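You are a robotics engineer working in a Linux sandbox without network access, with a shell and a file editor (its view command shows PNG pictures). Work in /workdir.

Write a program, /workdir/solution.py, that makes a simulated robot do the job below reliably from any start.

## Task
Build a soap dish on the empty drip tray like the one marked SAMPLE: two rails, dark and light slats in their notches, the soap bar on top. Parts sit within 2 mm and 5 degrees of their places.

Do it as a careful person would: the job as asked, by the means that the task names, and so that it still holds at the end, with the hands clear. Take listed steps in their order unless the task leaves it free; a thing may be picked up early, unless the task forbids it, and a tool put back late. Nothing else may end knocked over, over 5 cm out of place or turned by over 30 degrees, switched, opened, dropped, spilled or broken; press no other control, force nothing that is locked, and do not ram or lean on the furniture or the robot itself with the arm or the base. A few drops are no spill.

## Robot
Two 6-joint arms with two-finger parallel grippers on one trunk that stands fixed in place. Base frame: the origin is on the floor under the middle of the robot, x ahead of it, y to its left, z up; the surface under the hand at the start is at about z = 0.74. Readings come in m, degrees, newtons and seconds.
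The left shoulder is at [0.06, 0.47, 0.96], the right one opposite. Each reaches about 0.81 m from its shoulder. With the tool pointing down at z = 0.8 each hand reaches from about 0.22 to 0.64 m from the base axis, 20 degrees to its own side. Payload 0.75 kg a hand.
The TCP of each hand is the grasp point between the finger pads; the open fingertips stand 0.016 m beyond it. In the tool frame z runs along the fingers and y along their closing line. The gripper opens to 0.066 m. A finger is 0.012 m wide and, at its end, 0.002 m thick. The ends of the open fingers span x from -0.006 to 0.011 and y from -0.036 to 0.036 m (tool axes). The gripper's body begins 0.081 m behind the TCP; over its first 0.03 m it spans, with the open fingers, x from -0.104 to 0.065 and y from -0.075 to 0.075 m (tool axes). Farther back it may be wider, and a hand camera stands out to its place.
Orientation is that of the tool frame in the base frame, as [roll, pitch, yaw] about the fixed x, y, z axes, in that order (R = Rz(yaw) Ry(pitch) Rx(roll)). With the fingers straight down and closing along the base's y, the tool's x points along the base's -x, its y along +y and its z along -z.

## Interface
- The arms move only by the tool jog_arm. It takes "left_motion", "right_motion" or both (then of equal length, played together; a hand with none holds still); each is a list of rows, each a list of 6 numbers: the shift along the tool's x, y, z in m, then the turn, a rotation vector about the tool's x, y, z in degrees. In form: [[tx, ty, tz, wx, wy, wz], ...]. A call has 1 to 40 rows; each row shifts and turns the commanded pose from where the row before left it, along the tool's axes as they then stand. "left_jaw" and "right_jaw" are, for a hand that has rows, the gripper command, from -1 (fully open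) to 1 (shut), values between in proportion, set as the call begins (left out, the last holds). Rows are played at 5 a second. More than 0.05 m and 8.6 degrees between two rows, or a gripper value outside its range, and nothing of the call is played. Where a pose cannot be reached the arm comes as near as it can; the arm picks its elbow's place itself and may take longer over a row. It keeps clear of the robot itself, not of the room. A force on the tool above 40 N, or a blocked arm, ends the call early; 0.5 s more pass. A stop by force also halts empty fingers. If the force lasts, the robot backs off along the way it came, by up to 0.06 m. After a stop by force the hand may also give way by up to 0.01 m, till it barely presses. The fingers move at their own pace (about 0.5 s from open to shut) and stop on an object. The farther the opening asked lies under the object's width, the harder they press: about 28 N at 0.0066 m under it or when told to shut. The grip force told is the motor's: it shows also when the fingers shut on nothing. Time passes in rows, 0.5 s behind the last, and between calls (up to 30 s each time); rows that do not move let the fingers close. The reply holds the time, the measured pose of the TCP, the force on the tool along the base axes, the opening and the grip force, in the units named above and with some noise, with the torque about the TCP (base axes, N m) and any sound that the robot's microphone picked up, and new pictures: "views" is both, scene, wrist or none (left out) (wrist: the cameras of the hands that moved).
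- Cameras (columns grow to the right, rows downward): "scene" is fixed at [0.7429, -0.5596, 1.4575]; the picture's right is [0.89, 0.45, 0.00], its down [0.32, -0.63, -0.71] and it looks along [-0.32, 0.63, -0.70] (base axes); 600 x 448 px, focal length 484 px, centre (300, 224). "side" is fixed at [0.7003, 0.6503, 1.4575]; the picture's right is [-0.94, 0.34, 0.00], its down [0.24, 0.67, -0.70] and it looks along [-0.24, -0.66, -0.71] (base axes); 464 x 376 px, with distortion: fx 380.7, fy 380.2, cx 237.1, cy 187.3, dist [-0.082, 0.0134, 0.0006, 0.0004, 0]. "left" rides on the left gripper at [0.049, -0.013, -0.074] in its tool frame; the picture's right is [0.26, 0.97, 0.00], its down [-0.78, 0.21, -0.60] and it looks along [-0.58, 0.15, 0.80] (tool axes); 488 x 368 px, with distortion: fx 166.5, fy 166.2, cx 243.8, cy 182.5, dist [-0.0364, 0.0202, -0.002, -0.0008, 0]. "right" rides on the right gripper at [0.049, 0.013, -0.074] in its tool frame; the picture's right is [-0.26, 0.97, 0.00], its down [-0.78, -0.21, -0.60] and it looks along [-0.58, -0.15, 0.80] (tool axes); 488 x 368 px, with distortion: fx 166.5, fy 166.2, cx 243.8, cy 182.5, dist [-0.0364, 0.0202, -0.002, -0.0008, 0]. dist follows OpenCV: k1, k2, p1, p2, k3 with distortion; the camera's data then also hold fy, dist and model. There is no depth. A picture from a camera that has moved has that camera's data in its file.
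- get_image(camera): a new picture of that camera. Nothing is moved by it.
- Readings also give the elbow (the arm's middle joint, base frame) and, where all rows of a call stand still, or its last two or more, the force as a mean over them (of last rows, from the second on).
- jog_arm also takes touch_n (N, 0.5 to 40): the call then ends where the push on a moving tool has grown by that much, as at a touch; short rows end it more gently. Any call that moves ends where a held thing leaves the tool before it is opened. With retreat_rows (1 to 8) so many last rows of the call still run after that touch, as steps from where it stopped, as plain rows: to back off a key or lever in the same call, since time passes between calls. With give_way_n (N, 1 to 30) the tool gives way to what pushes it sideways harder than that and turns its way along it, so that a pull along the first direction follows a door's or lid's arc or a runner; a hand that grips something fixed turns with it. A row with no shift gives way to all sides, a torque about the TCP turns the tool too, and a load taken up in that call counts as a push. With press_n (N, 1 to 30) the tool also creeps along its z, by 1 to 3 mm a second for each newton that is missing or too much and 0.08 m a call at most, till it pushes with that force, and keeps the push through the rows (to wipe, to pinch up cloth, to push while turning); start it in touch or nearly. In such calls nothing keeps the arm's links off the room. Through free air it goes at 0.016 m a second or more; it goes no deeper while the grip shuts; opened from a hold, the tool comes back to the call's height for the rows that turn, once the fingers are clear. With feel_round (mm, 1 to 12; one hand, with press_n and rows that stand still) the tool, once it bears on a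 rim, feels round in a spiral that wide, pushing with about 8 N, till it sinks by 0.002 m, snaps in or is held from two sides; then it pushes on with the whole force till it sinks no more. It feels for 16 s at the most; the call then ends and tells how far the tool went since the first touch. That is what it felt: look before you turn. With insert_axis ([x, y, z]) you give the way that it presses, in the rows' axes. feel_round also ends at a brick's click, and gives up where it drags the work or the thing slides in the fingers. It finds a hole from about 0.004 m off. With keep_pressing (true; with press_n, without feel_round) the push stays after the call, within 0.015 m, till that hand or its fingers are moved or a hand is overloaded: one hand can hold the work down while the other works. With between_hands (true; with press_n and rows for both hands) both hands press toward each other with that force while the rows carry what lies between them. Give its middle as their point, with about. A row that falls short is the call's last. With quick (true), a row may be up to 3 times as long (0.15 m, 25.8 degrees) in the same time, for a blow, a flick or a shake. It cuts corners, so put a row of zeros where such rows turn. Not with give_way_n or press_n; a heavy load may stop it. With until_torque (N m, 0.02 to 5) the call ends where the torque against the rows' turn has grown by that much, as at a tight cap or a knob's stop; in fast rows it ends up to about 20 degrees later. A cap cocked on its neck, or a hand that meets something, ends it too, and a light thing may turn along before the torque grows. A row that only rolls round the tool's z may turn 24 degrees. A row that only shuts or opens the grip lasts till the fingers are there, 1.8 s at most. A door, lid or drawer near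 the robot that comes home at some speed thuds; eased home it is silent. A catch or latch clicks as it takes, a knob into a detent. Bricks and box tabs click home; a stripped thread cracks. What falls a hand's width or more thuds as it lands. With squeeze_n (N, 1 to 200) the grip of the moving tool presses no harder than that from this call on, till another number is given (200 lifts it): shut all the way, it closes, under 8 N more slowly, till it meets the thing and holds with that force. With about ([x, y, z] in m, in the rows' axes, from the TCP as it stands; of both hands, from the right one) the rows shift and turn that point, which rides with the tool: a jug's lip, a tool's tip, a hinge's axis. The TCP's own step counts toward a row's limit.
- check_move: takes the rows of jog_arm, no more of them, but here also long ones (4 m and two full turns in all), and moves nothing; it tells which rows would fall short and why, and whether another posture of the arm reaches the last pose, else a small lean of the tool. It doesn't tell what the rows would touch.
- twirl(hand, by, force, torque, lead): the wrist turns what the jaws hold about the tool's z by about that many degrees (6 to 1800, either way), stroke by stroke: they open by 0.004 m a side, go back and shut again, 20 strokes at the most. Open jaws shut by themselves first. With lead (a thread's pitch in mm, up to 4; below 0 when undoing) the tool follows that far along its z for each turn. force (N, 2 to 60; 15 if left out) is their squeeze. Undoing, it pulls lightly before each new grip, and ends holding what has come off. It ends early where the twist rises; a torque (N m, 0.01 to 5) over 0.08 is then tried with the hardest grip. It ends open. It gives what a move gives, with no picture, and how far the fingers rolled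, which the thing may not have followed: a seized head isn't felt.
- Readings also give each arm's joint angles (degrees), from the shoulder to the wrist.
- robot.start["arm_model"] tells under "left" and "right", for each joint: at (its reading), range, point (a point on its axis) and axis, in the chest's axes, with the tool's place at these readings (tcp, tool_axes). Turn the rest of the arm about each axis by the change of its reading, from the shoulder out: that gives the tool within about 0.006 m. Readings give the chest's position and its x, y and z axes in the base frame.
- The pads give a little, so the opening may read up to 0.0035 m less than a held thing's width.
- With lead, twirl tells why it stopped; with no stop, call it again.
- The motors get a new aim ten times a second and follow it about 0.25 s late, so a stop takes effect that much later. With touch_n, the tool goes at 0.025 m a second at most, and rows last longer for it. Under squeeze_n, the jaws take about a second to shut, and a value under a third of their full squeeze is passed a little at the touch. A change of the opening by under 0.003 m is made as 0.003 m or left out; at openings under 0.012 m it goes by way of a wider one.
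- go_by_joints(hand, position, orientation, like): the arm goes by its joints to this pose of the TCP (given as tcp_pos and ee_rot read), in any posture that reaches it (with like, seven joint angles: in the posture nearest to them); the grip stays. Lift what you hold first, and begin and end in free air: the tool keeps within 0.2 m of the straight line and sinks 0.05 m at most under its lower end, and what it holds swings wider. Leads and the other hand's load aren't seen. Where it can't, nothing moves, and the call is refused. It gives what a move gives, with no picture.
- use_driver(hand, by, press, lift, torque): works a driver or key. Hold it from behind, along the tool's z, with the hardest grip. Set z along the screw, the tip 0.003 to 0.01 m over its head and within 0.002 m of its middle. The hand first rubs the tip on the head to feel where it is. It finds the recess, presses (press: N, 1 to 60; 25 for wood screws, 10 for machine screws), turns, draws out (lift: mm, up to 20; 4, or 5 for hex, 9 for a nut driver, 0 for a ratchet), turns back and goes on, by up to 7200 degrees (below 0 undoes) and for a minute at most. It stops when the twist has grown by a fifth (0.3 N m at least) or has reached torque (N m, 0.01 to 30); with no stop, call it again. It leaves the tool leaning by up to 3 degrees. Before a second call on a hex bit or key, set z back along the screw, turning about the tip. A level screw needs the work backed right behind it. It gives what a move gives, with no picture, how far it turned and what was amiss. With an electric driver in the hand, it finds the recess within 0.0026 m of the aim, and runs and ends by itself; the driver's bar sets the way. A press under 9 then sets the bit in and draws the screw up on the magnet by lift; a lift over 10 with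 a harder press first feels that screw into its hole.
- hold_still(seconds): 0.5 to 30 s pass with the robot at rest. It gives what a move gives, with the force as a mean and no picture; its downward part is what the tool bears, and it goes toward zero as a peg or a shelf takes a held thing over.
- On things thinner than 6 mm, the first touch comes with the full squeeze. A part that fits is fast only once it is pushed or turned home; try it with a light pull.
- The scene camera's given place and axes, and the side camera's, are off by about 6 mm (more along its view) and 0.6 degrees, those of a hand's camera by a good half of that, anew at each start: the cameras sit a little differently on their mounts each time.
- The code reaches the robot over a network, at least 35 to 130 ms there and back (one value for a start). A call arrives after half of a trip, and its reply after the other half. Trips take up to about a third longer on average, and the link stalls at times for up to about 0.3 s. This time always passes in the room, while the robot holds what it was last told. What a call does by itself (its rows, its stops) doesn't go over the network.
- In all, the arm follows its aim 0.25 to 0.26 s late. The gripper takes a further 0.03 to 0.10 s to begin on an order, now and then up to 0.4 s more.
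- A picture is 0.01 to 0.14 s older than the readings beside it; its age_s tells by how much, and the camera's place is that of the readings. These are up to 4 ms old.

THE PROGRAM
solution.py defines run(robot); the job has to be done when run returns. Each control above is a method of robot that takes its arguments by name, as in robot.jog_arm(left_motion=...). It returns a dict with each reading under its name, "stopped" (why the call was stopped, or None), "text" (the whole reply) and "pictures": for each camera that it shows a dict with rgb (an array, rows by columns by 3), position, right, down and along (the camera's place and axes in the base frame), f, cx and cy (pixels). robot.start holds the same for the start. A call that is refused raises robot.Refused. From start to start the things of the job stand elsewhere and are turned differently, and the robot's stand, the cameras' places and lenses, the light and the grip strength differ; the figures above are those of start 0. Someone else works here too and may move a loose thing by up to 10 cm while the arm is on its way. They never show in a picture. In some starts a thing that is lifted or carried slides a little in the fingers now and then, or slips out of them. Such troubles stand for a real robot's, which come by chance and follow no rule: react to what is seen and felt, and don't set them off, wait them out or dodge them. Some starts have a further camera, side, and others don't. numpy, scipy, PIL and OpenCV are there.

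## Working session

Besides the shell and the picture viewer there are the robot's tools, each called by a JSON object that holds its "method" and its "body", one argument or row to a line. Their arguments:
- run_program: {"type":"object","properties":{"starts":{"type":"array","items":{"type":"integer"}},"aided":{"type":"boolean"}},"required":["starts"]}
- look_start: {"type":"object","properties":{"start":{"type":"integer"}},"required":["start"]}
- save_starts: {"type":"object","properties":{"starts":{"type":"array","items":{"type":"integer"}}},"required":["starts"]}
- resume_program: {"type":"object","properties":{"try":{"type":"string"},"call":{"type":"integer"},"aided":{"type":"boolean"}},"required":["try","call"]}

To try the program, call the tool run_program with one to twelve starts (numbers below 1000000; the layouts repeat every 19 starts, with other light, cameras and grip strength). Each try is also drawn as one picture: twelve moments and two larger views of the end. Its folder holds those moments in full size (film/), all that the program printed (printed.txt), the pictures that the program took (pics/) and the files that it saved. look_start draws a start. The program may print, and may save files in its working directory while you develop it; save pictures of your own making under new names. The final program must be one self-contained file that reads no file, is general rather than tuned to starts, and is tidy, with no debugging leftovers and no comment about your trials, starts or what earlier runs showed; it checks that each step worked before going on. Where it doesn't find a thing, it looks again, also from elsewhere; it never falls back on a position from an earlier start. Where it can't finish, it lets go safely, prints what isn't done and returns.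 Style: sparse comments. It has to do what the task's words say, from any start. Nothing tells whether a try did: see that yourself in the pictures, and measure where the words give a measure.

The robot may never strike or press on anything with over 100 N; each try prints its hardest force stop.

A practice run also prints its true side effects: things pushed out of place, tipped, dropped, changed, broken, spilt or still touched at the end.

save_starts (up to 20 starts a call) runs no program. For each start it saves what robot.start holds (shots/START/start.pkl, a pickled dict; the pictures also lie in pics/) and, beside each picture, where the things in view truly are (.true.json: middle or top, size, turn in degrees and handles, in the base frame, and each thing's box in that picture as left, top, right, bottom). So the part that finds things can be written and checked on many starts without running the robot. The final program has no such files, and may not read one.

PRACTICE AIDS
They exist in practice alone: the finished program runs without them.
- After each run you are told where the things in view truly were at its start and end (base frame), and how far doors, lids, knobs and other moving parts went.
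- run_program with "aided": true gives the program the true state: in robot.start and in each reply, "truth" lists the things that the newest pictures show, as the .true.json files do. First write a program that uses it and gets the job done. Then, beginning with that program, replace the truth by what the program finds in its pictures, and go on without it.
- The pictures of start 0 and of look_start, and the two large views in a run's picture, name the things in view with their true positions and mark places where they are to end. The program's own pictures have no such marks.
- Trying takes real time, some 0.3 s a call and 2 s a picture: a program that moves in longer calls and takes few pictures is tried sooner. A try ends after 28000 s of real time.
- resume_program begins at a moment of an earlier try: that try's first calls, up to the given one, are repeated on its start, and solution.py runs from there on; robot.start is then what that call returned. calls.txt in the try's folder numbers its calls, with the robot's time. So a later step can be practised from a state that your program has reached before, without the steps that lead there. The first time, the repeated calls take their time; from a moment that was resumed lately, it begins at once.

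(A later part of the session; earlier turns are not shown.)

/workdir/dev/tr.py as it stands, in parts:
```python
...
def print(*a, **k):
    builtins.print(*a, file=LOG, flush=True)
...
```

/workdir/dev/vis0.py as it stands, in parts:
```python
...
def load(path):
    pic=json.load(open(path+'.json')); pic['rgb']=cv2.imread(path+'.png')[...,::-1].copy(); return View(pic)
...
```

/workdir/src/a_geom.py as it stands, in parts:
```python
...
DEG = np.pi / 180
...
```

```bash
cd /workdir; python3 - <<'E'
import pickle,glob
d=pickle.load(open(sorted(glob.glob('shots/*/start.pkl'))[0],'rb'))
print(d['arm_model']['left']['range'])
E
grep -a -h "step \[" runs/03[145]_start*/log.txt | sed 's/.*F \[//; s/\].*//' | awk '{m=sqrt($1*$1+$2*$2+$3*$3); h[int(m/5)]++} END{for(k=0;k<10;k++) print k*5, h[k]+0}'; grep -a -c STOP runs/03[1-5]_start*/log.txt | grep -v ":0"; grep -a -h "seat soap" runs/03[145]_start*/log.txt | cut -c1-150 | tail -40
```

```text
[[-175.0, 175.0], [-104.0, 70.0], [0.0, 0.0], [2.0, 178.0], [-175.0, 175.0], [-105.0, 126.0], [-175.0, 175.0]]
0 74
5 201
10 246
15 341
20 185
25 19
30 0
35 0
40 0
45 0
runs/034_start65/log.txt:1
runs/034_start72/log.txt:2
runs/034_start73/log.txt:1
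runs/035_start408/log.txt:1
runs/035_start711/log.txt:1
  seat soap agree 0.78 [ 0.7  1.1 -0.   0.   0.  -0. ] v120 TRUE [ 1. -1. 40.] -90.0 tilt 0 d [ 0.1  0.3 -0. ] -0.0
  seat soap agree 0.78 [ 0.7  1.1 -0.   0.   0.  -0. ] v121 TRUE [ 1. -1. 40.] -90.0 tilt 0 d [ 0.1  0.3 -0. ] -0.0
  seat soap agree 0.76 [ 0.7  0.4  0.  -0.1  0.   0. ] v098 TRUE [ 0.  0. 40.] 90.0 tilt 0 d [ 0.4 -0.7  0. ] 0.0
  seat soap agree 0.76 [ 0.7  0.4  0.  -0.1  0.   0. ] v099 TRUE [ 0.  0. 40.] 90.0 tilt 0 d [ 0.4 -0.7  0. ] 0.0
  seat soap agree 0.25 [-1.1 -0.9  0.   0.  -0.   0.7] v117 TRUE [-7. -2. 41.] -100.0 tilt 10 d [ 7.9  0.9 -1. ] 10.7
  seat soap agree 0.25 [-1.1 -0.9  0.   0.  -0.   0.7] v118 TRUE [-7. -2. 41.] -100.0 tilt 10 d [ 7.9  0.9 -1. ] 10.7
  seat soap agree 0.76 [ 0.5 -0.9 -0.   0.1  0.   0. ] v106 TRUE [ 1.  0. 40.] 90.0 tilt 0 d [-0.1  0.5 -0. ] 0.0
  seat soap agree 0.76 [ 0.5 -0.9 -0.   0.1  0.   0. ] v107 TRUE [ 1.  0. 40.] 90.0 tilt 0 d [-0.1  0.5 -0. ] 0.0
  seat soap agree 0.79 [-0.  -0.5 -0.  -0.  -0.  -0.2] v117 TRUE [ 0.  0. 40.] 90.0 tilt 0 d [-0.5  0.  -0. ] -0.2
  seat soap agree 0.79 [-0.  -0.5 -0.  -0.  -0.  -0.2] v118 TRUE [ 0.  0. 40.] 90.0 tilt 0 d [-0.5  0.  -0. ] -0.2
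  seat soap agree 0.86 [ 0.6  0.4 -0.   0.   0.  -0.2] v109 TRUE [-1.  1. 40.] -90.0 tilt 0 d [ 0.6 -0.4 -0. ] -0.2
  seat soap agree 0.74 [-0.1  0.5 -0.   0.  -0.  -0.4] v105 TRUE [-1.  1. 40.] 90.0 tilt 0 d [ 0.5 -1.1 -0. ] -0.4
  seat soap agree 0.74 [-0.1  0.5 -0.   0.  -0.  -0.4] v106 TRUE [-1.  1. 40.] 90.0 tilt 0 d [ 0.5 -1.1 -0. ] -0.4
  seat soap agree 0.79 [ 0.1  0.3 -0.  -0.  -0.   0.3] v105 TRUE [ 1. -1. 40.] 90.0 tilt 0 d [-0.7  0.9 -0. ] 0.3
  seat soap agree 0.79 [ 0.1  0.3 -0.  -0.  -0.   0.3] v106 TRUE [ 1. -1. 40.] 90.0 tilt 0 d [-0.7  0.9 -0. ] 0.3
  seat soap agree 0.80 [-0.3  0.6 -0.  -0.   0.   0.4] v161 TRUE [ 0.  1. 40.] 90.0 tilt 0 d [ 0.6 -0.7 -0. ] 0.4
  seat soap agree 0.79 [ 0.3 -0.8 -0.   0.  -0.  -0.1] v111 TRUE [-1.  0. 40.] -90.0 tilt 0 d [ 0.2 -0.3 -0. ] -1.1
  seat soap agree 0.79 [ 0.3 -0.8 -0.   0.  -0.  -0.1] v112 TRUE [-1.  0. 40.] -90.0 tilt 0 d [ 0.2 -0.3 -0. ] -1.1
  seat soap agree 0.84 [ 0.3  0.4 -0.  -0.   0.   0. ] v106 TRUE [ 1.  1. 40.] -90.0 tilt 0 d [-0.6 -1.3 -0. ] 1.0
  seat soap agree 0.82 [ 0.7 -0.2 -0.   0.   0.  -0. ] v107 TRUE [ 1.  0. 40.] 90.0 tilt 0 d [-0.8  0.7 -0. ] -0.0
  seat soap agree 0.86 [-0.1 -0.4 -0.   0.  -0.  -0. ] v105 TRUE [ 0.  0. 40.] 90.0 tilt 0 d [ 0.4 -0.1 -0. ] -0.0
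  seat soap agree 0.80 [ 0.4 -0.3 -0.  -0.   0.  -0.3] v107 TRUE [ 1.  1. 40.] 90.0 tilt 0 d [-0.7 -0.6 -0. ] -0.3
  seat soap agree 0.83 [ 0.1  0.1 -0.   0.1  0.   0.4] v115 TRUE [ 1.  0. 40.] -90.0 tilt 0 d [-1.1  0.1 -0. ] 0.4
  seat soap agree 0.74 [-0.2 -0.5 -0.  -0.  -0.  -0.3] v102 TRUE [ 0.  0. 40.] 90.0 tilt 0 d [-0.5  0.2 -0. ] -0.3
  seat soap agree 0.74 [-0.2 -0.5 -0.  -0.  -0.  -0.3] v103 TRUE [ 0.  0. 40.] 90.0 tilt 0 d [-0.5  0.2 -0. ] -0.3
  seat soap agree 0.82 [-0.2  0.3 -0.  -0.  -0.   0.4] v123 TRUE [ 1.  1. 40.] -90.0 tilt 0 d [-0.7 -0.8 -0. ] -0.6
  seat soap agree 0.80 [ 0.4  0.2 -0.   0.   0.   0.2] v117 TRUE [-1.  0. 40.] 90.0 tilt 0 d [ 1.2 -0.4 -0. ] 0.2
  seat soap agree 0.80 [ 0.4  0.2 -0.   0.   0.   0.2] v118 TRUE [-1.  0. 40.] 90.0 tilt 0 d [ 1.2 -0.4 -0. ] 0.2
  seat soap agree 0.81 [ 0.5 -0.1 -0.   0.  -0.   0.5] v101 TRUE [ 0.  1. 40.] -90.0 tilt 0 d [ 0.1 -0.5 -0. ] 0.5
  seat soap agree 0.76 [ 0.1  0.2 -0.   0.   0.   0.3] v097 TRUE [ 0.  0. 40.] 90.0 tilt 0 d [ 0.2 -0.1 -0. ] 0.3
  seat soap agree 0.76 [ 0.1  0.2 -0.   0.   0.   0.3] v098 TRUE [ 0.  0. 40.] 90.0 tilt 0 d [ 0.2 -0.1 -0. ] 0.3
  seat soap agree 0.83 [ 0.1 -0.1 -0.   0.   0.   0.4] v122 TRUE [ 0.  0. 40.] 90.0 tilt 0 d [-0.1 -0.1 -0. ] 0.4
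  seat soap agree 0.80 [ 0.2  0.1 -0.  -0.   0.   0.4] v101 TRUE [ 0.  1. 40.] 90.0 tilt 0 d [-0.1 -0.8 -0. ] 0.4
  seat soap agree 0.93 [ 0.3  0.2 -0.5  0.8 -0.2  0.5] v102 TRUE [ 0.  1. 40.] 90.0 tilt 0 d [-0.2 -0.7 -0.5] 0.5
  seat soap agree 0.83 [ 0.3  0.1 -0.  -0.   0.  -0.1] v115 TRUE [ 0.  0. 40.] 90.0 tilt 0 d [-0.1  0.3 -0. ] -0.1
  seat soap agree 0.89 [-0.   1.4 -0.   0.  -0.   0.1] v119 TRUE [-1.  0. 40.] -90.0 tilt 0 d [-0.4 -0.  -0. ] 0.1
  seat soap agree 0.84 [ 0.8 -0.4 -0.   0.   0.   0.3] v101 TRUE [ 0.  0. 40.] -90.0 tilt 0 d [ 0.4  0.8 -0. ] 0.3
  seat soap agree 0.84 [ 0.6 -0.8  0.   0.  -0.   0.2] v109 TRUE [ 0.  0. 40.] -90.0 tilt 0 d [0.8 0.6 0. ] 0.2
  seat soap agree 0.82 [-0.3 -1.1 -0.  -0.   0.  -0.2] v107 TRUE [ 1.  0. 40.] 90.0 tilt 0 d [ 0.1 -0.3 -0. ] -0.2
  seat soap agree 0.82 [ 0.5 -0.6 -0.   0.   0.   0.7] v109 TRUE [ 1.  0. 40.] 91.0 tilt 0 d [-0.4  0.5 -0. ] -0.3
```

```bash
cd /workdir; cat > /tmp/q3.py <<'E'
import pickle, numpy as np, glob, re
np.set_printoptions(precision=1, suppress=True, linewidth=170)
exec(''.join(open(f).read() for f in sorted(glob.glob('src/[a-z]_*.py'))))
for run in sorted(glob.glob('runs/03[145]_start*')):
    Q=[]
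    for fn in sorted(glob.glob(run+'/v*.pkl')):
        try: d=pickle.load(open(fn,'rb'))
        except Exception: continue
        for h in d['hands']:
            if h[0]==d['busy']: Q.append([h[1][1]/DEG,h[1][2]/DEG,np.linalg.norm(h[7]),h[6][1]/DEG])
    if not Q: print(run,'-'); continue
    Q=np.array(Q); k=Q[:,0].argmax()
    print(run[5:], 'max q1 %.1f q2 %.1f F %.0f  n>67: %d  maxF %.0f'%(Q[k,0],Q[k,1],Q[k,2],(Q[:,0]>67).sum(),Q[:,2].max()))
E
python3 /tmp/q3.py; for r in 034_start65 034_start72 034_start73 035_start408; do grep -a -B2 STOP runs/$r/log.txt | cut -c1-170; done
```

```text
031_start32 max q1 67.8 q2 34.7 F 7  n>67: 6  maxF 23
031_start33 max q1 68.2 q2 29.6 F 8  n>67: 6  maxF 24
031_start36 max q1 65.7 q2 41.7 F 17  n>67: 0  maxF 21
031_start57 max q1 66.4 q2 37.1 F 20  n>67: 0  maxF 21
031_start58 max q1 66.3 q2 36.0 F 10  n>67: 0  maxF 26
031_start59 max q1 67.1 q2 36.5 F 19  n>67: 4  maxF 24
031_start60 max q1 68.4 q2 31.9 F 20  n>67: 4  maxF 22
031_start61 max q1 66.6 q2 40.2 F 3  n>67: 0  maxF 26
031_start62 max q1 66.7 q2 39.1 F 5  n>67: 0  maxF 24
031_start63 max q1 67.4 q2 36.3 F 17  n>67: 4  maxF 24
034_start61 max q1 66.1 q2 40.0 F 22  n>67: 0  maxF 22
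034_start64 max q1 66.6 q2 39.4 F 6  n>67: 0  maxF 21
034_start65 max q1 67.2 q2 37.3 F 7  n>67: 2  maxF 22
034_start66 max q1 66.8 q2 37.5 F 20  n>67: 0  maxF 23
034_start67 max q1 65.0 q2 40.1 F 9  n>67: 0  maxF 21
034_start68 max q1 65.7 q2 37.4 F 5  n>67: 0  maxF 22
034_start69 max q1 66.5 q2 38.5 F 15  n>67: 0  maxF 22
034_start70 max q1 66.4 q2 37.8 F 5  n>67: 0  maxF 22
034_start71 max q1 68.0 q2 33.4 F 3  n>67: 6  maxF 21
034_start72 max q1 66.5 q2 40.1 F 19  n>67: 0  maxF 21
034_start73 max q1 61.8 q2 35.2 F 6  n>67: 0  maxF 18
034_start75 max q1 66.3 q2 40.7 F 8  n>67: 0  maxF 21
035_start104 max q1 67.2 q2 41.5 F 4  n>67: 2  maxF 19
035_start123 max q1 67.5 q2 35.5 F 16  n>67: 2  maxF 21
035_start206 max q1 65.8 q2 41.0 F 4  n>67: 0  maxF 23
035_start307 max q1 67.9 q2 28.8 F 19  n>67: 2  maxF 23
035_start408 max q1 67.6 q2 36.8 F 8  n>67: 4  maxF 21
035_start509 max q1 66.6 q2 38.5 F 21  n>67: 0  maxF 21
035_start610 max q1 66.5 q2 37.2 F 26  n>67: 0  maxF 26
035_start711 max q1 68.0 q2 34.3 F 8  n>67: 8  maxF 30
035_start73 max q1 66.7 q2 36.3 F 20  n>67: 0  maxF 26
035_start74 max q1 67.0 q2 37.3 F 19  n>67: 0  maxF 20
035_start812 max q1 67.9 q2 36.5 F 16  n>67: 2  maxF 23
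035_start913 max q1 66.6 q2 35.4 F 7  n>67: 0  maxF 23
  shut miss [1.  1.3 1. ] F [-12.1 -13.1   4. ] gap 9.1
  held rail agree 0.96 change [-0.6  0.3  0.1 -0.2 -0.1 -0.2] tip [-37.7  -0.1   4.4] lean 37.5 v028 TRUE [-219. -186.   34.] -114.0 tilt 1 d [-1.4  0.4  0.2] 0.3
  STOP 76 stopped in row 6 (right hand): the held thing left the tool; the commanded pose is now the measured one
  down miss [ 1.  -0.6 -0.5] F [-5.3 -5.4  5.4] gap 26.0
  shut miss [ 0.8  0.1 -0.4] F [-4.  -5.1  4.1] gap 9.2
  STOP 75 stopped in row 5 (right hand): the held thing left the tool; the commanded pose is now the measured one
--
  held soap agree 0.92 change [ 0.  -1.7 -0.3 -0.3 -0.3 -0.1] tip [12.5  0.  -0.4] lean 32.6 v103 TRUE [-65. 179.  29.] -135.0 tilt 0 d [-1.3 -0.6  0.5] 0.4
  stage [-103.  168.] 30
  STOP 284 stopped in row 12 (left hand): the held thing left the tool; the commanded pose is now the measured one
<run_path>.Trouble: there is no room for the rail part

  STOP 61 stopped in row 3 (right hand): the force on the tool changed by as much as was asked; the commanded pose now lies on the row's line, as far along as the tool go
  shut miss [ 0.1  0.6 -1.1] F [ 0.8 -3.5  4. ] gap 9.1
  held rail agree 0.83 change [ 0.3  0.3  0.4  5.1 -0.4 -0.1] tip [-37.3   0.2   2.3] lean 37.7 v032 TRUE [-243. -210.   29.] -60.0 tilt 5 d [-0.9 -0.5  0.1] -0.3
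  STOP 96 stopped in row 10 (left hand): the held thing left the tool; the commanded pose is now the measured one
```

```bash
cd /workdir; cat src/e_find.py src/f_world.py; cat dev/build.sh dev/x4.py; cat /tmp/ed.py
```

```text
# ---------------------------------------------------------------- finding things

CELL = 3 * MM
GRID = np.stack(np.meshgrid(np.arange(0.2, 0.98, CELL), np.arange(-0.48, 0.46, CELL), indexing="ij"), -1)
SAMPLE_BLOCK = 32 * MM
# What adds up to the tones on and round a part: the table, its own tone, its ends, its flanks, its shadow, the shadow's side.
SHADING = np.array([(0, 0, 0), (0, 0, 0), (-0.57, 0.06, 0.08), (-0.52, 0.055, 0.08), (-0.45, 0, -0.01), (0, 0, 0)])
SHADING_DOUBT = np.array([0.05, 0.08, 0.2, 0.17, 0.15, 0.17])
CHANNELS = np.array([1, 0.22, 0.33])
FLAT = spread(2, 1.5, 0.02, 0.02, 0.02, 1.5)
CAMERA_DOUBT = spread(0.4, 0.4, 1.5, 0.3, 0.3, 0.2)
Sighting = namedtuple("Sighting", "merit kind pose")


def outline(half_x, half_y, z, count=8):
    """Points round a level rectangle."""
    u = np.arange(count) * 2 / count - 1
    ring = np.concatenate([np.c_[u, -np.ones(count)], np.c_[np.ones(count), u]])
    return np.c_[np.vstack([ring, -ring]) * [half_x, half_y], np.full(4 * count, z)]


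def lattice(half, counts):
    return np.array(list(product(*(np.linspace(-h, h, n) for h, n in zip(half, counts)))))


def from_above(view, image, height):
    uv = view.project(np.dstack([GRID, np.full(GRID.shape[:2], TABLE + height)]))
    return (image[view.index(uv)] * view.shows(uv)).astype(np.float32)


def peaks(top, half, rim, count):
    """Level poses at which a map of the table fills a rectangle, and not the rim (from, to) round it."""
    span = np.arange(-36, 37) * CELL
    x, y = np.meshgrid(span, span, indexing="ij")
    yaws, maps = np.arange(0, 180, 7.5) * DEG, []
    for yaw in yaws:
        out = np.maximum(abs(x * np.cos(yaw) + y * np.sin(yaw)) - half[0], abs(y * np.cos(yaw) - x * np.sin(yaw)) - half[1])
        inner, outer = out <= 0, (out > rim[0]) & (out < rim[1])
        maps.append(cv2.filter2D(top, -1, inner / inner.sum() - outer / outer.sum()))
    best, which = np.max(maps, 0), np.argmax(maps, 0)
    cells = np.argwhere((best >= cv2.dilate(best, np.ones((11, 11)))) & (best > 0.2))
    cells = sorted(map(tuple, cells), key=lambda cell: -best[cell])[:count]
    return [on_table(*GRID[cell], yaws[which[cell]]) for cell in cells]


def fit_tray(view, model, guess, sigma, others=(), pivot=np.eye(4)):
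    """The pose of a model that begins with a tray, by the tray's colour and then by edges."""
    teal, rng = view.teal ** 3, np.random.default_rng(0)
    own, rest = (rng.permutation(points[in_sight(view, apply(guess, points), [*placed(model, guess), *others])])[:400]
                 for points in (TRAY.skin, np.vstack([apply(at, SHAPES[kind].skin) for kind, at in model[1:]])))
    rough = climb(lambda poses, _: 2 * (view.cover(teal, own, poses) - view.cover(teal, rest, poses)), guess, sigma, pivot, 1500)
    return align(view, model, rough, np.minimum(2 * sigma, spread(5, 5, 5, 3, 3, 3)), others, reach=7)


def find_tray(view):
    """The empty tray's pose on the table, as a fit."""
    fits = [fit_tray(view, EMPTY_TRAY, raised(pose, TRAY.half[2]), spread(6, 6, 0.02, 0.02, 0.02, 4))
            for pose in peaks(from_above(view, view.teal, 2 * TRAY.half[2]), TRAY.half, (18 * MM, 30 * MM), 3)]
    return max(fits, key=lambda fit: fit.agree, default=None)


def level_axes(pose):
    return frame(pose[:3, :3].T @ rot("z", heading(pose)))


def template(view, kind, pose, others=()):
    """Judges poses near this one by how much of the picture there the shaded part and its shadow explain."""
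    shape, axes = SHAPES[kind], level_axes(pose)
    half = shape.half @ abs(axes[:3, :3])
    ground = lattice(half[:2] + 15 * MM, ((half[:2] + 15 * MM) / (2 * MM)).astype(int) + 1)
    shadow = np.exp(-np.linalg.norm(np.maximum(abs(ground) - half[:2], 0), axis=1) / (8 * MM))
    points = np.vstack([shape.skin, apply(axes, np.c_[ground, np.full(len(ground), -half[2])])])
    outward = np.vstack([shape.outward @ axes[:3, :3], np.tile((0, 0, 1), (len(ground), 1))])
    own, side = np.arange(len(points)) < len(shape.skin), np.clip(points @ axes[:3, 1] / half[1], -1, 1)
    shadow = np.r_[np.zeros(len(shape.skin)), shadow]
    X = np.c_[np.ones(len(points)), own, abs(outward[:, :2]), shadow, shadow * side]
    area = (outward * unit((apply(inv(pose), view.pose[:3, 3]) - points) @ axes[:3, :3])).sum(1)
    keep = area > 0.05
    keep[keep] = cast(view.pose[:3, 3], apply(pose, points[keep]), [Body(kind, pose), *others])[0] > -0.3 * MM
    points, area, uv = points[keep], area[keep], view.project(apply(pose, points[keep]))
    blur = np.exp(-cdist(uv, uv, "sqeuclidean") / 4.5) * area
    some = np.random.default_rng(0).permutation(len(points))[:320]
    points, root = points[some], np.sqrt(area[some] / area[some].sum())[:, None]
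    X = (blur @ X[keep] / blur.sum(1, keepdims=True))[some] * root
    expected = (X @ SHADING + np.outer(X[:, 1], TONES[kind])) / CHANNELS
    freedom = X @ np.linalg.inv(np.linalg.cholesky(X.T @ X + np.diag(8e-4 / SHADING_DOUBT ** 2))).T
    energy = (expected ** 2).sum(1)

    def merit(poses, _=None):
        uv = view.along(points, poses)
        index = view.index(uv)
        seen = view.shows(uv) & ~view.blue[index]
        found = view.tone[index] * (root / CHANNELS) * seen[..., None]
        miss, unknown = found - expected * seen[..., None], 0.4 * ~seen @ energy + 0.002
        left = (miss ** 2).sum((1, 2)) - ((freedom.T @ miss) ** 2).sum((1, 2))
        return 0.5 * np.log((np.minimum((found ** 2).sum((1, 2)), 1.6 * seen @ energy) + unknown) / (left + unknown))
    return merit


def sight(view, kind, guess, sigma, others=(), tries=400):
    """Settles a rough pose on the part that the view shows there; sigma counts along the table."""
    pivot, merit = level_axes(guess), template(view, kind, guess, others)
    pose = climb(merit, guess, sigma, pivot, tries)
    FEAT[:] = [0, merit(pose[None])[0], 0]
    if merit(pose[None])[0] < 0.2:
        return Sighting(0.0, kind, pose)
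    merit = template(view, kind, pose, others)
    pose = climb(merit, pose, FLAT, pivot, 120)
    fit = align(view, alone(kind), pose, FLAT, others, pivot, reach=2)
    FEAT[:] = [fit.agree, merit(pose[None])[0], 0]
    return Sighting(fit.agree * np.sqrt(max(merit(pose[None])[0], 0)), kind, fit.pose)


FEAT = []


def locate(view, model, guess, sigma, others=(), pivot=np.eye(4), tries=1200):
    """Fits a part near a guess by its edges alone."""
    edges = visible(view, model, guess, others)
    rough = climb(lambda poses, blur: edge_merit(view, edges, poses, blur), guess, sigma, pivot, tries)
    fits = [align(view, model, start, sigma, others, pivot, guess, reach) for start, reach in ((guess, 10), (rough, 4))]
    return max(fits, key=lambda fit: fit.agree)


def fit_views(views, model, guess, sigma, others=(), tries=0):
    """Fits a part in several views together, after a search of so many tries; sigma counts along the table."""
    pivot = level_axes(guess)
    if tries:
        edges = [visible(view, model, guess, others) for view in views]
        guess = climb(lambda poses, blur: np.mean([edge_merit(v, e, poses, blur) for v, e in zip(views, edges)], axis=0),
                      guess, sigma, pivot, tries)
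    fits = [align(view, model, guess, np.minimum(sigma, spread(2, 2, 2, 4, 2, 2)), others, pivot, reach=4) for view in views]
    weights = [np.linalg.inv(np.linalg.inv(fit.information + np.eye(6)) + np.diag(CAMERA_DOUBT ** 2)) for fit in fits]
    pull = sum(weight @ log(inv(guess @ pivot) @ fit.pose @ pivot) for weight, fit in zip(weights, fits))
    step = np.linalg.solve(sum(weights) + np.diag(sigma ** -2.0), pull)
    return Fit(guess @ pivot @ exp(step) @ inv(pivot), np.mean([fit.agree for fit in fits]), sum(weights))


def lying(shape, x, y, yaw, quarters=0):
    """A part on the table, rolled over by so many quarter turns."""
    return on_table(x, y, yaw, shape.half[2 - quarters % 2]) @ turn("x", quarters * np.pi / 2)


def find_parts(view, region, postures=(0,)):
    """All that looks like a rail, a slat or a soap bar on that region of the table."""
    found = []
    for kinds, thing, half, rim, count in ((("rail", "dark", "light"), view.wooden, (0.04, 0.005), (0.013, 0.025), 12),
                                           (("soap",), view.soapy, SOAP.half, (0.012, 0.024), 2)):
        for rough, kind, quarters in product(peaks(from_above(view, thing, 0.012) * region, half, rim, count), kinds, postures):
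            if kind != "soap" or not quarters:
                sigma = spread(18 if kind == "rail" else 8, 5, 0.02, 0.02, 0.02, 5)
                found.append(sight(view, kind, lying(SHAPES[kind], *rough[:2, 3], heading(rough), quarters), sigma))
                FOUND.append((*found[-1], *FEAT))
    return found


FOUND = []


def strangeness(view, kind, bodies):
    """From -1 to 1 for each pixel: whether that kind of part explains its tone better than the known bodies do."""
    tone = view.tone[::2, ::2]
    known = cast(view.pose[:3, 3], view.rays(np.argwhere(np.ones(tone.shape[:2]))[:, ::-1] * 2), bodies)[1].reshape(tone.shape)

    def misfit(expected, darkest):
        miss = tone - expected
        miss = miss - np.clip(miss[..., :1], darkest, 0.1) * [1, -0.08, -0.1]
        return np.minimum(((miss / [0.13, 0.06, 0.08]) ** 2).sum(2), 9)

    odds = np.tanh((misfit(known, -0.25) - misfit(TONES[kind], -0.65)) / 3).astype(np.float32)
    return cv2.resize(cv2.morphologyEx(odds, cv2.MORPH_OPEN, np.ones((2, 2))), tuple(view.size))


def unrest(shape, bodies, region):
    """Judges poses by how far the part would sink into the table and the bodies, or hang above them."""
    ground = np.c_[GRID[region], np.full(region.sum(), TABLE)]
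    relief = np.full(region.shape, TABLE)
    relief[region] -= np.minimum(cast(ground.mean(0) + [0, 0, 8], ground, bodies)[0], 0)
    low, high = cv2.erode(relief, np.ones((3, 3))), cv2.dilate(relief, np.ones((3, 3)))
    points = np.vstack([shape.corners, np.random.default_rng(0).permutation(shape.skin)[:150]])

    def distance(poses):
        spots = points @ np.swapaxes(poses[:, :3, :3], 1, 2) + poses[:, None, :3, 3]
        i, j = np.moveaxis(np.clip(np.rint((spots[..., :2] - GRID[0, 0]) / CELL), 0, np.array(region.shape) - 1).astype(int), 2, 0)
        return np.maximum(np.maximum((low[i, j] - spots[..., 2]).max(1), (spots[..., 2] - high[i, j]).min(1)) - 1.5 * MM, 0)
    return distance


def find_stray(views, kind, bodies, region):
    """A part that lies in any way on or against the known bodies: first by its colour, then by its edges."""
    shape, maps = SHAPES[kind], [strangeness(view, kind, bodies) for view in views]
    skin, distance = np.random.default_rng(0).permutation(shape.skin)[:150], unrest(shape, bodies, region)

    def colour(poses, _=None):
        return np.mean([view.cover(odds, skin, poses) for view, odds in zip(views, maps)], axis=0) - distance(poses) / (25 * MM)

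    def settled(guess, sigma):
        edges = [visible(view, alone(kind), guess, bodies, 6) for view in views]
        pose = climb(lambda poses, blur: colour(poses) + np.mean([edge_merit(*pair, poses, blur) for pair in zip(views, edges)], axis=0),
                     guess, sigma, level_axes(guess), 700)
        fit = fit_views(views, alone(kind), pose, ASKEW, bodies)
        return Sighting(fit.agree + 0.3 * min(colour(fit.pose[None])[0], 0.3) - distance(fit.pose[None])[0] / (25 * MM), kind, fit.pose)

    roughs, found = [], []
    for height in (12 * MM, 26 * MM, 42 * MM):
        top = np.mean([from_above(view, np.maximum(odds, 0), height) for view, odds in zip(views, maps)], axis=0)
        for rough in peaks(top * region, shape.half[:2] * [0.8, 1], (0.013, 0.025), 3):
            roughs.append(climb(lambda poses, _: 2 * colour(poses), raised(rough, height), spread(12, 4, 6, 10, 10, 6), np.eye(4), 600))
    roughs = sorted(roughs, key=lambda pose: -colour(pose[None])[0])
    roughs = [pose for k, pose in enumerate(roughs) if all(apart(pose, other) > 0.012 for other in roughs[:k])][:3]
    for sigma in (spread(5, 3, 4, 15, 5, 3), spread(12, 3, 3, 15, 4, 3), spread(5, 4, 5, 15, 8, 5)):
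        found += [settled(levelled(rough) @ turn("x", roll * DEG), sigma) for rough in roughs for roll in range(0, 360, 45)]
        found.sort(key=lambda sighting: -sighting.merit)
        if not found or found[0].merit > 0.95:
            break
        roughs = [found[0].pose]
    return found[0] if found else None


def find_sample(view):
    """The sample's tray, found by the soap bar that lies high on it."""
    top, found = DISH[-1].pose, []
    height = SAMPLE_BLOCK + TRAY.half[2] + top[2, 3]
    for rough in peaks(from_above(view, view.soapy, height), SOAP.half, (0.012, 0.024), 3):
        tray = raised(rough, height) @ inv(top)
        if view.cover(view.teal, outline(*(TRAY.half[:2] - 5 * MM), TRAY.half[2]), tray[None])[0] > 0.08:
            fit = fit_tray(view, DISH, tray, spread(8, 8, 0.02, 0.02, 0.02, 10))
            teal = TRAY.skin[in_sight(view, apply(fit.pose, TRAY.skin), placed(DISH, fit.pose))]
            found.append(Sighting(fit.agree * view.cover(view.teal, teal, fit.pose[None])[0], "sample", fit.pose))
    return max(found, key=lambda s: s.merit, default=None)


def slat_tones(view, sample):
    """For each of the sample's slats, the brightness of the ends that show beside the soap."""
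    ends = list(product(np.array([-40, -36, -32, 32, 36, 40]) * MM, (-2 * MM, 0, 2 * MM), [SLAT.half[2]]))
    spots = [apply(sample @ slat.pose, ends) for slat in slat_seats(["slat"] * 5)]
    return [list(view.tone[view.index(view.project(p[in_sight(view, p, placed(DISH, sample))]))][:, 0]) for p in spots]


def find_bottles(view):
    """Upright poses of the tall brown bottles that stand near the work."""
    brown = view.likeness((-1.1, 0.29, 0.13), (0.3, 0.09, 0.2))
    column = cv2.blur(np.mean([from_above(view, brown, z) for z in np.arange(5, 70, 10) * MM], axis=0), (11, 11))
    cells = np.argwhere((column >= cv2.dilate(column, np.ones((31, 31)))) & (column > 0.42))
    return [Sighting(column[i, j], "bottle", on_table(*GRID[i, j], 0, 0.05)) for i, j in cells]


# ---------------------------------------------------------------- what is known of the table

TABLE_TOP = Box(np.array([1.0, 1.0, 0.1]), shift(z=TABLE - 0.1))
SAMPLE_BOXES = [Box(np.array([85, 85, 16]) * MM, shift(z=-24 * MM)), Box(np.array([80, 54, 20]) * MM, shift(z=10 * MM)),
                Box(SOAP.half, DISH[-1].pose)]
BOTTLE = np.array([25, 25, 50]) * MM
# The merits of a sighting that rule a part out, that do for a part which is missing, and that do by themselves.
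GONE, LIKELY, CERTAIN = 0.1, 0.42, 0.66
NEARBY = spread(4, 4, 0.02, 0.02, 0.02, 2)


class Part:
    """`pose` is that of the part's outline with z up; within it the part is rolled over by `quarters`."""

    def __init__(self, merit, kind, pose):
        self.merit, self.kind, self.shape = merit, kind, SHAPES[kind]
        self.seat, self.moves, self.misses = None, 0, 0
        self.lay(pose)

    def lay(self, pose):
        quarters = round(roll_of(pose) / (np.pi / 2))
        self.pose, self.quarters = pose @ turn("x", -quarters * np.pi / 2), quarters % (2 if self.shape is SOAP else 4)

    def face(self, like):
        if self.pose[:3, 0] @ like[:3, 0] < 0:
            self.pose, self.quarters = self.pose @ turn("z", np.pi), -self.quarters % 4

    @property
    def model(self):
        return alone(self.kind, self.quarters)

    @property
    def body(self):
        return placed(self.model, self.pose)[0]

    @property
    def half(self):
        return self.shape.half[[0, 2, 1]] if self.quarters % 2 else self.shape.half

    @property
    def box(self):
        return Box(self.half, self.pose)

    @property
    def skeleton(self):
        return cloud(lattice(self.half, (2, 2, 2)) / MM, 12)

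    @property
    def on_table(self):
        return abs(self.pose[2, 3] - self.half[2] - TABLE) < 1 * MM and self.pose[2, 2] > 0.999

    @property
    def opening(self):
        return min(2 * self.half[1] + (16 * MM if self.on_table else 10 * MM), OPEN)


def overlap(a, b):
    return clearance(lattice(a.half * (0.7, 0.5, 0.5), (20, 3, 2)), [a.pose], [b.box]) < 8 * MM


def in_place(part, off):
    if part.shape is SOAP:
        return np.hypot(*off[:2]) < (1.45 + 0.15 * part.misses) * MM and abs(off[2]) < 1.5 * MM and abs(off[3:]).max() < 3.5 * DEG
    return bool((abs(off) < spread(2.5, 2.5, 1.8, 9, 2.5, 3)).all())


class World:
    def __init__(self, hands):
        self.hands = hands
        self.tray = self.sample = None
        self.parts, self.bottles, self.ghosts = [], [], []
        self.tones = [[] for _ in range(5)]
        self.setbacks, self.dice = 0, np.random.default_rng(0)

    def whim(self):
        """A random cost, so that a move that keeps failing gives way to others."""
        return self.dice.uniform(0, min(max(self.setbacks - 1, 0), 3))

    @property
    def seated(self):
        return [part.seat for part in self.parts if part.seat]

    @property
    def loose(self):
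        return [part for part in self.parts if not part.seat]

    @property
    def pattern(self):
        """The kinds of the sample's slats; None while one of them is in doubt."""
        tones = [np.median(values) + 0.22 if len(values) > 5 else 0 for values in self.tones]
        return ["dark" if tone < 0 else "light" for tone in tones] if min(map(abs, tones)) > 0.12 else None

    def empty_seats(self):
        """The empty places, stage by stage."""
        return [[seat for seat in seats if not any(np.allclose(seat.pose, other.pose) for other in self.seated)]
                for seats in stages(self.pattern)]

    def open_seats(self):
        return next(filter(None, self.empty_seats()), [])

    def exposed(self):
        """The seated parts on which no other rests."""
        seated = [part for part in self.parts if part.seat]
        return [part for part in seated if not any(other.pose[2, 3] > part.pose[2, 3] + 4 * MM and clearance(
            other.skeleton, [other.pose], [part.box]) < 4 * MM for other in seated)]

    def needed(self):
        return Counter(seat.kind for seats in stages(self.pattern) for seat in seats)

    def missing(self, merit=LIKELY):
        return self.needed() - Counter(part.kind for part in self.parts if part.merit >= merit)

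    def forget(self, part):
        self.parts = [other for other in self.parts if other is not part]

    def fixtures(self):
        boxes = [] if self.tray is None else [Box(SHAPES[kind].half, pose) for kind, pose in placed(EMPTY_TRAY, self.tray)]
        boxes += [Box(half, self.sample.pose @ at) for half, at in SAMPLE_BOXES] if self.sample else []
        return boxes + [Box(BOTTLE, bottle.pose) for bottle in self.bottles]

    def boxes(self, without=None):
        """All that the hands keep clear of; the table beyond the bottles counts as taken."""
        drift = shift(*np.mean([hand.error[6:9] for hand in self.hands], axis=0))
        beyond = [Box(np.array([0.05, 0.1, 0.05]), shift(y=0.11 * np.sign(b.pose[1, 3])) @ b.pose) for b in self.bottles]
        return [*(Box(half, drift @ pose) for half, pose in STAND), *self.fixtures(), *beyond,
                *(part.box for part in self.parts if part is not without)]

    def around(self, part):
        """The bodies that may hide the part or lie behind it."""
        bodies = placed(EMPTY_TRAY, self.tray) + [other.body for other in self.parts if other is not part]
        return [body for body in bodies if apart(body.pose, part.pose) < 0.16]

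    def note_overview(self, view):
        """Takes the tray's place from the first view that shows it, and sets later views right by it."""
        fit = find_tray(view)
        if fit and fit.agree > 0.6:
            self.tray = fit.pose if self.tray is None else self.tray
            view.pose = self.tray @ inv(nearer_end(fit.pose, self.tray)) @ view.pose
        sample = find_sample(view)
        if sample and sample.merit > (self.sample.merit if self.sample else 0.2):
            self.sample = sample
        self.note_bottles(view)

    def read_sample(self, view):
        fit = fit_tray(view, DISH, self.sample.pose, spread(7, 7, 1, 0.5, 0.5, 4))
        trace("sample", None, view, fit)
        if fit.agree > 0.5:
            self.sample = self.sample._replace(pose=nearer_end(fit.pose, self.tray))
            self.tones = [old + new for old, new in zip(self.tones, slat_tones(view, self.sample.pose))]

    def note_bottles(self, view):
        for bottle in find_bottles(view):
            if all(apart(bottle.pose, other.pose) > 0.04 for other in self.bottles):
                self.bottles.append(bottle)

    def note_parts(self, view, postures=(0,)):
        """Brings the loose parts up to date; of two sightings at one spot the clearer one stays."""
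        view = copy(view)
        view.blocked = view.blocked.copy()
        for half, pose in self.fixtures():
            view.block(apply(inv(view.pose) @ pose, lattice(half, (2, 2, 2))), 1)
        for part in self.loose:
            if apart(part.pose, view.pose) < 0.25 and view.shows(view.project(apply(part.pose, part.skeleton))).mean() > 0.9:
                if part.on_table and sight(view, part.kind, part.body.pose, NEARBY, self.around(part), tries=200).merit < GONE:
                    self.forget(part)
        region = (np.linalg.norm(GRID - view.pose[:2, 3], axis=2) < 0.33) & (GRID[..., 0] > 0.22)
        for part in (Part(*sighting) for sighting in find_parts(view, region, postures)):
            rivals = [other for other in self.loose if overlap(part, other)]
            least = CERTAIN if any(apart(part.pose, ghost) < 0.03 for ghost in self.ghosts) else LIKELY
            if part.pose[0, 3] > 0.235 and part.merit > max([least, *(other.merit for other in rivals)]):
                part.moves = max([0, *(other.moves for other in rivals)])
                self.parts = [other for other in self.parts if other not in rivals] + [part]

    def note_strays(self, views, spot):
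        for kind in self.missing(CERTAIN):
            doubtful = [part for part in self.loose if part.kind == kind and part.merit < CERTAIN]
            known = placed(EMPTY_TRAY, self.tray) + [part.body for part in self.parts if part not in doubtful]
            sighting = find_stray(views, kind, known, np.linalg.norm(GRID - spot[:2], axis=2) < 0.16)
            trace("stray", None, views, kind, known, spot, sighting)
            if sighting and sighting.merit > 0.82 - 0.03 * self.setbacks:
                part = Part(*sighting)
                self.parts = [other for other in self.parts if other not in doubtful or not overlap(part, other)] + [part]
                for seat in self.open_seats():
                    place = nearer_end(self.tray @ seat.pose, part.pose)
                    if seat.kind == kind and not part.quarters and in_place(part, log(inv(place) @ part.pose)):
                        part.pose, part.seat = place, seat

    def weed(self):
        """Drops the doubtful sightings of kinds of which there are enough."""
        for part in sorted(self.loose, key=lambda part: part.merit):
            if part.merit < CERTAIN and sum(other.kind == part.kind for other in self.parts) > self.needed()[part.kind]:
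                self.forget(part)
#!/bin/bash
cd /workdir; cat src/[a-z]_*.py "$@" > solution.py; python -c "import ast;ast.parse(open('solution.py').read())"


def run(robot):
    robot = watch(robot); PROBE[0] = False
    job = Job(robot); JOB.append(job)
    try:
        job.build()
    except Exception as e:
        import traceback; print('GAVE UP', traceback.format_exc()); builtins.print(repr(e)[:100])
    job.withdraw()
    builtins.print('seated', len(job.world.seated), 't', NOW[0])
def sub(fn, old, new):
    fn='/workdir/src/'+fn; s=open(fn).read(); assert s.count(old)==1,(fn,old,s.count(old)); open(fn,'w').write(s.replace(old,new))
def cut(fn, a, b, new):
    fn='/workdir/src/'+fn; s=open(fn).read(); assert s.count(a)==1,(fn,a,s.count(a)); i=s.index(a); j=s.index(b,i+1) if b else len(s); open(fn,'w').write(s[:i]+new+s[j:])
```

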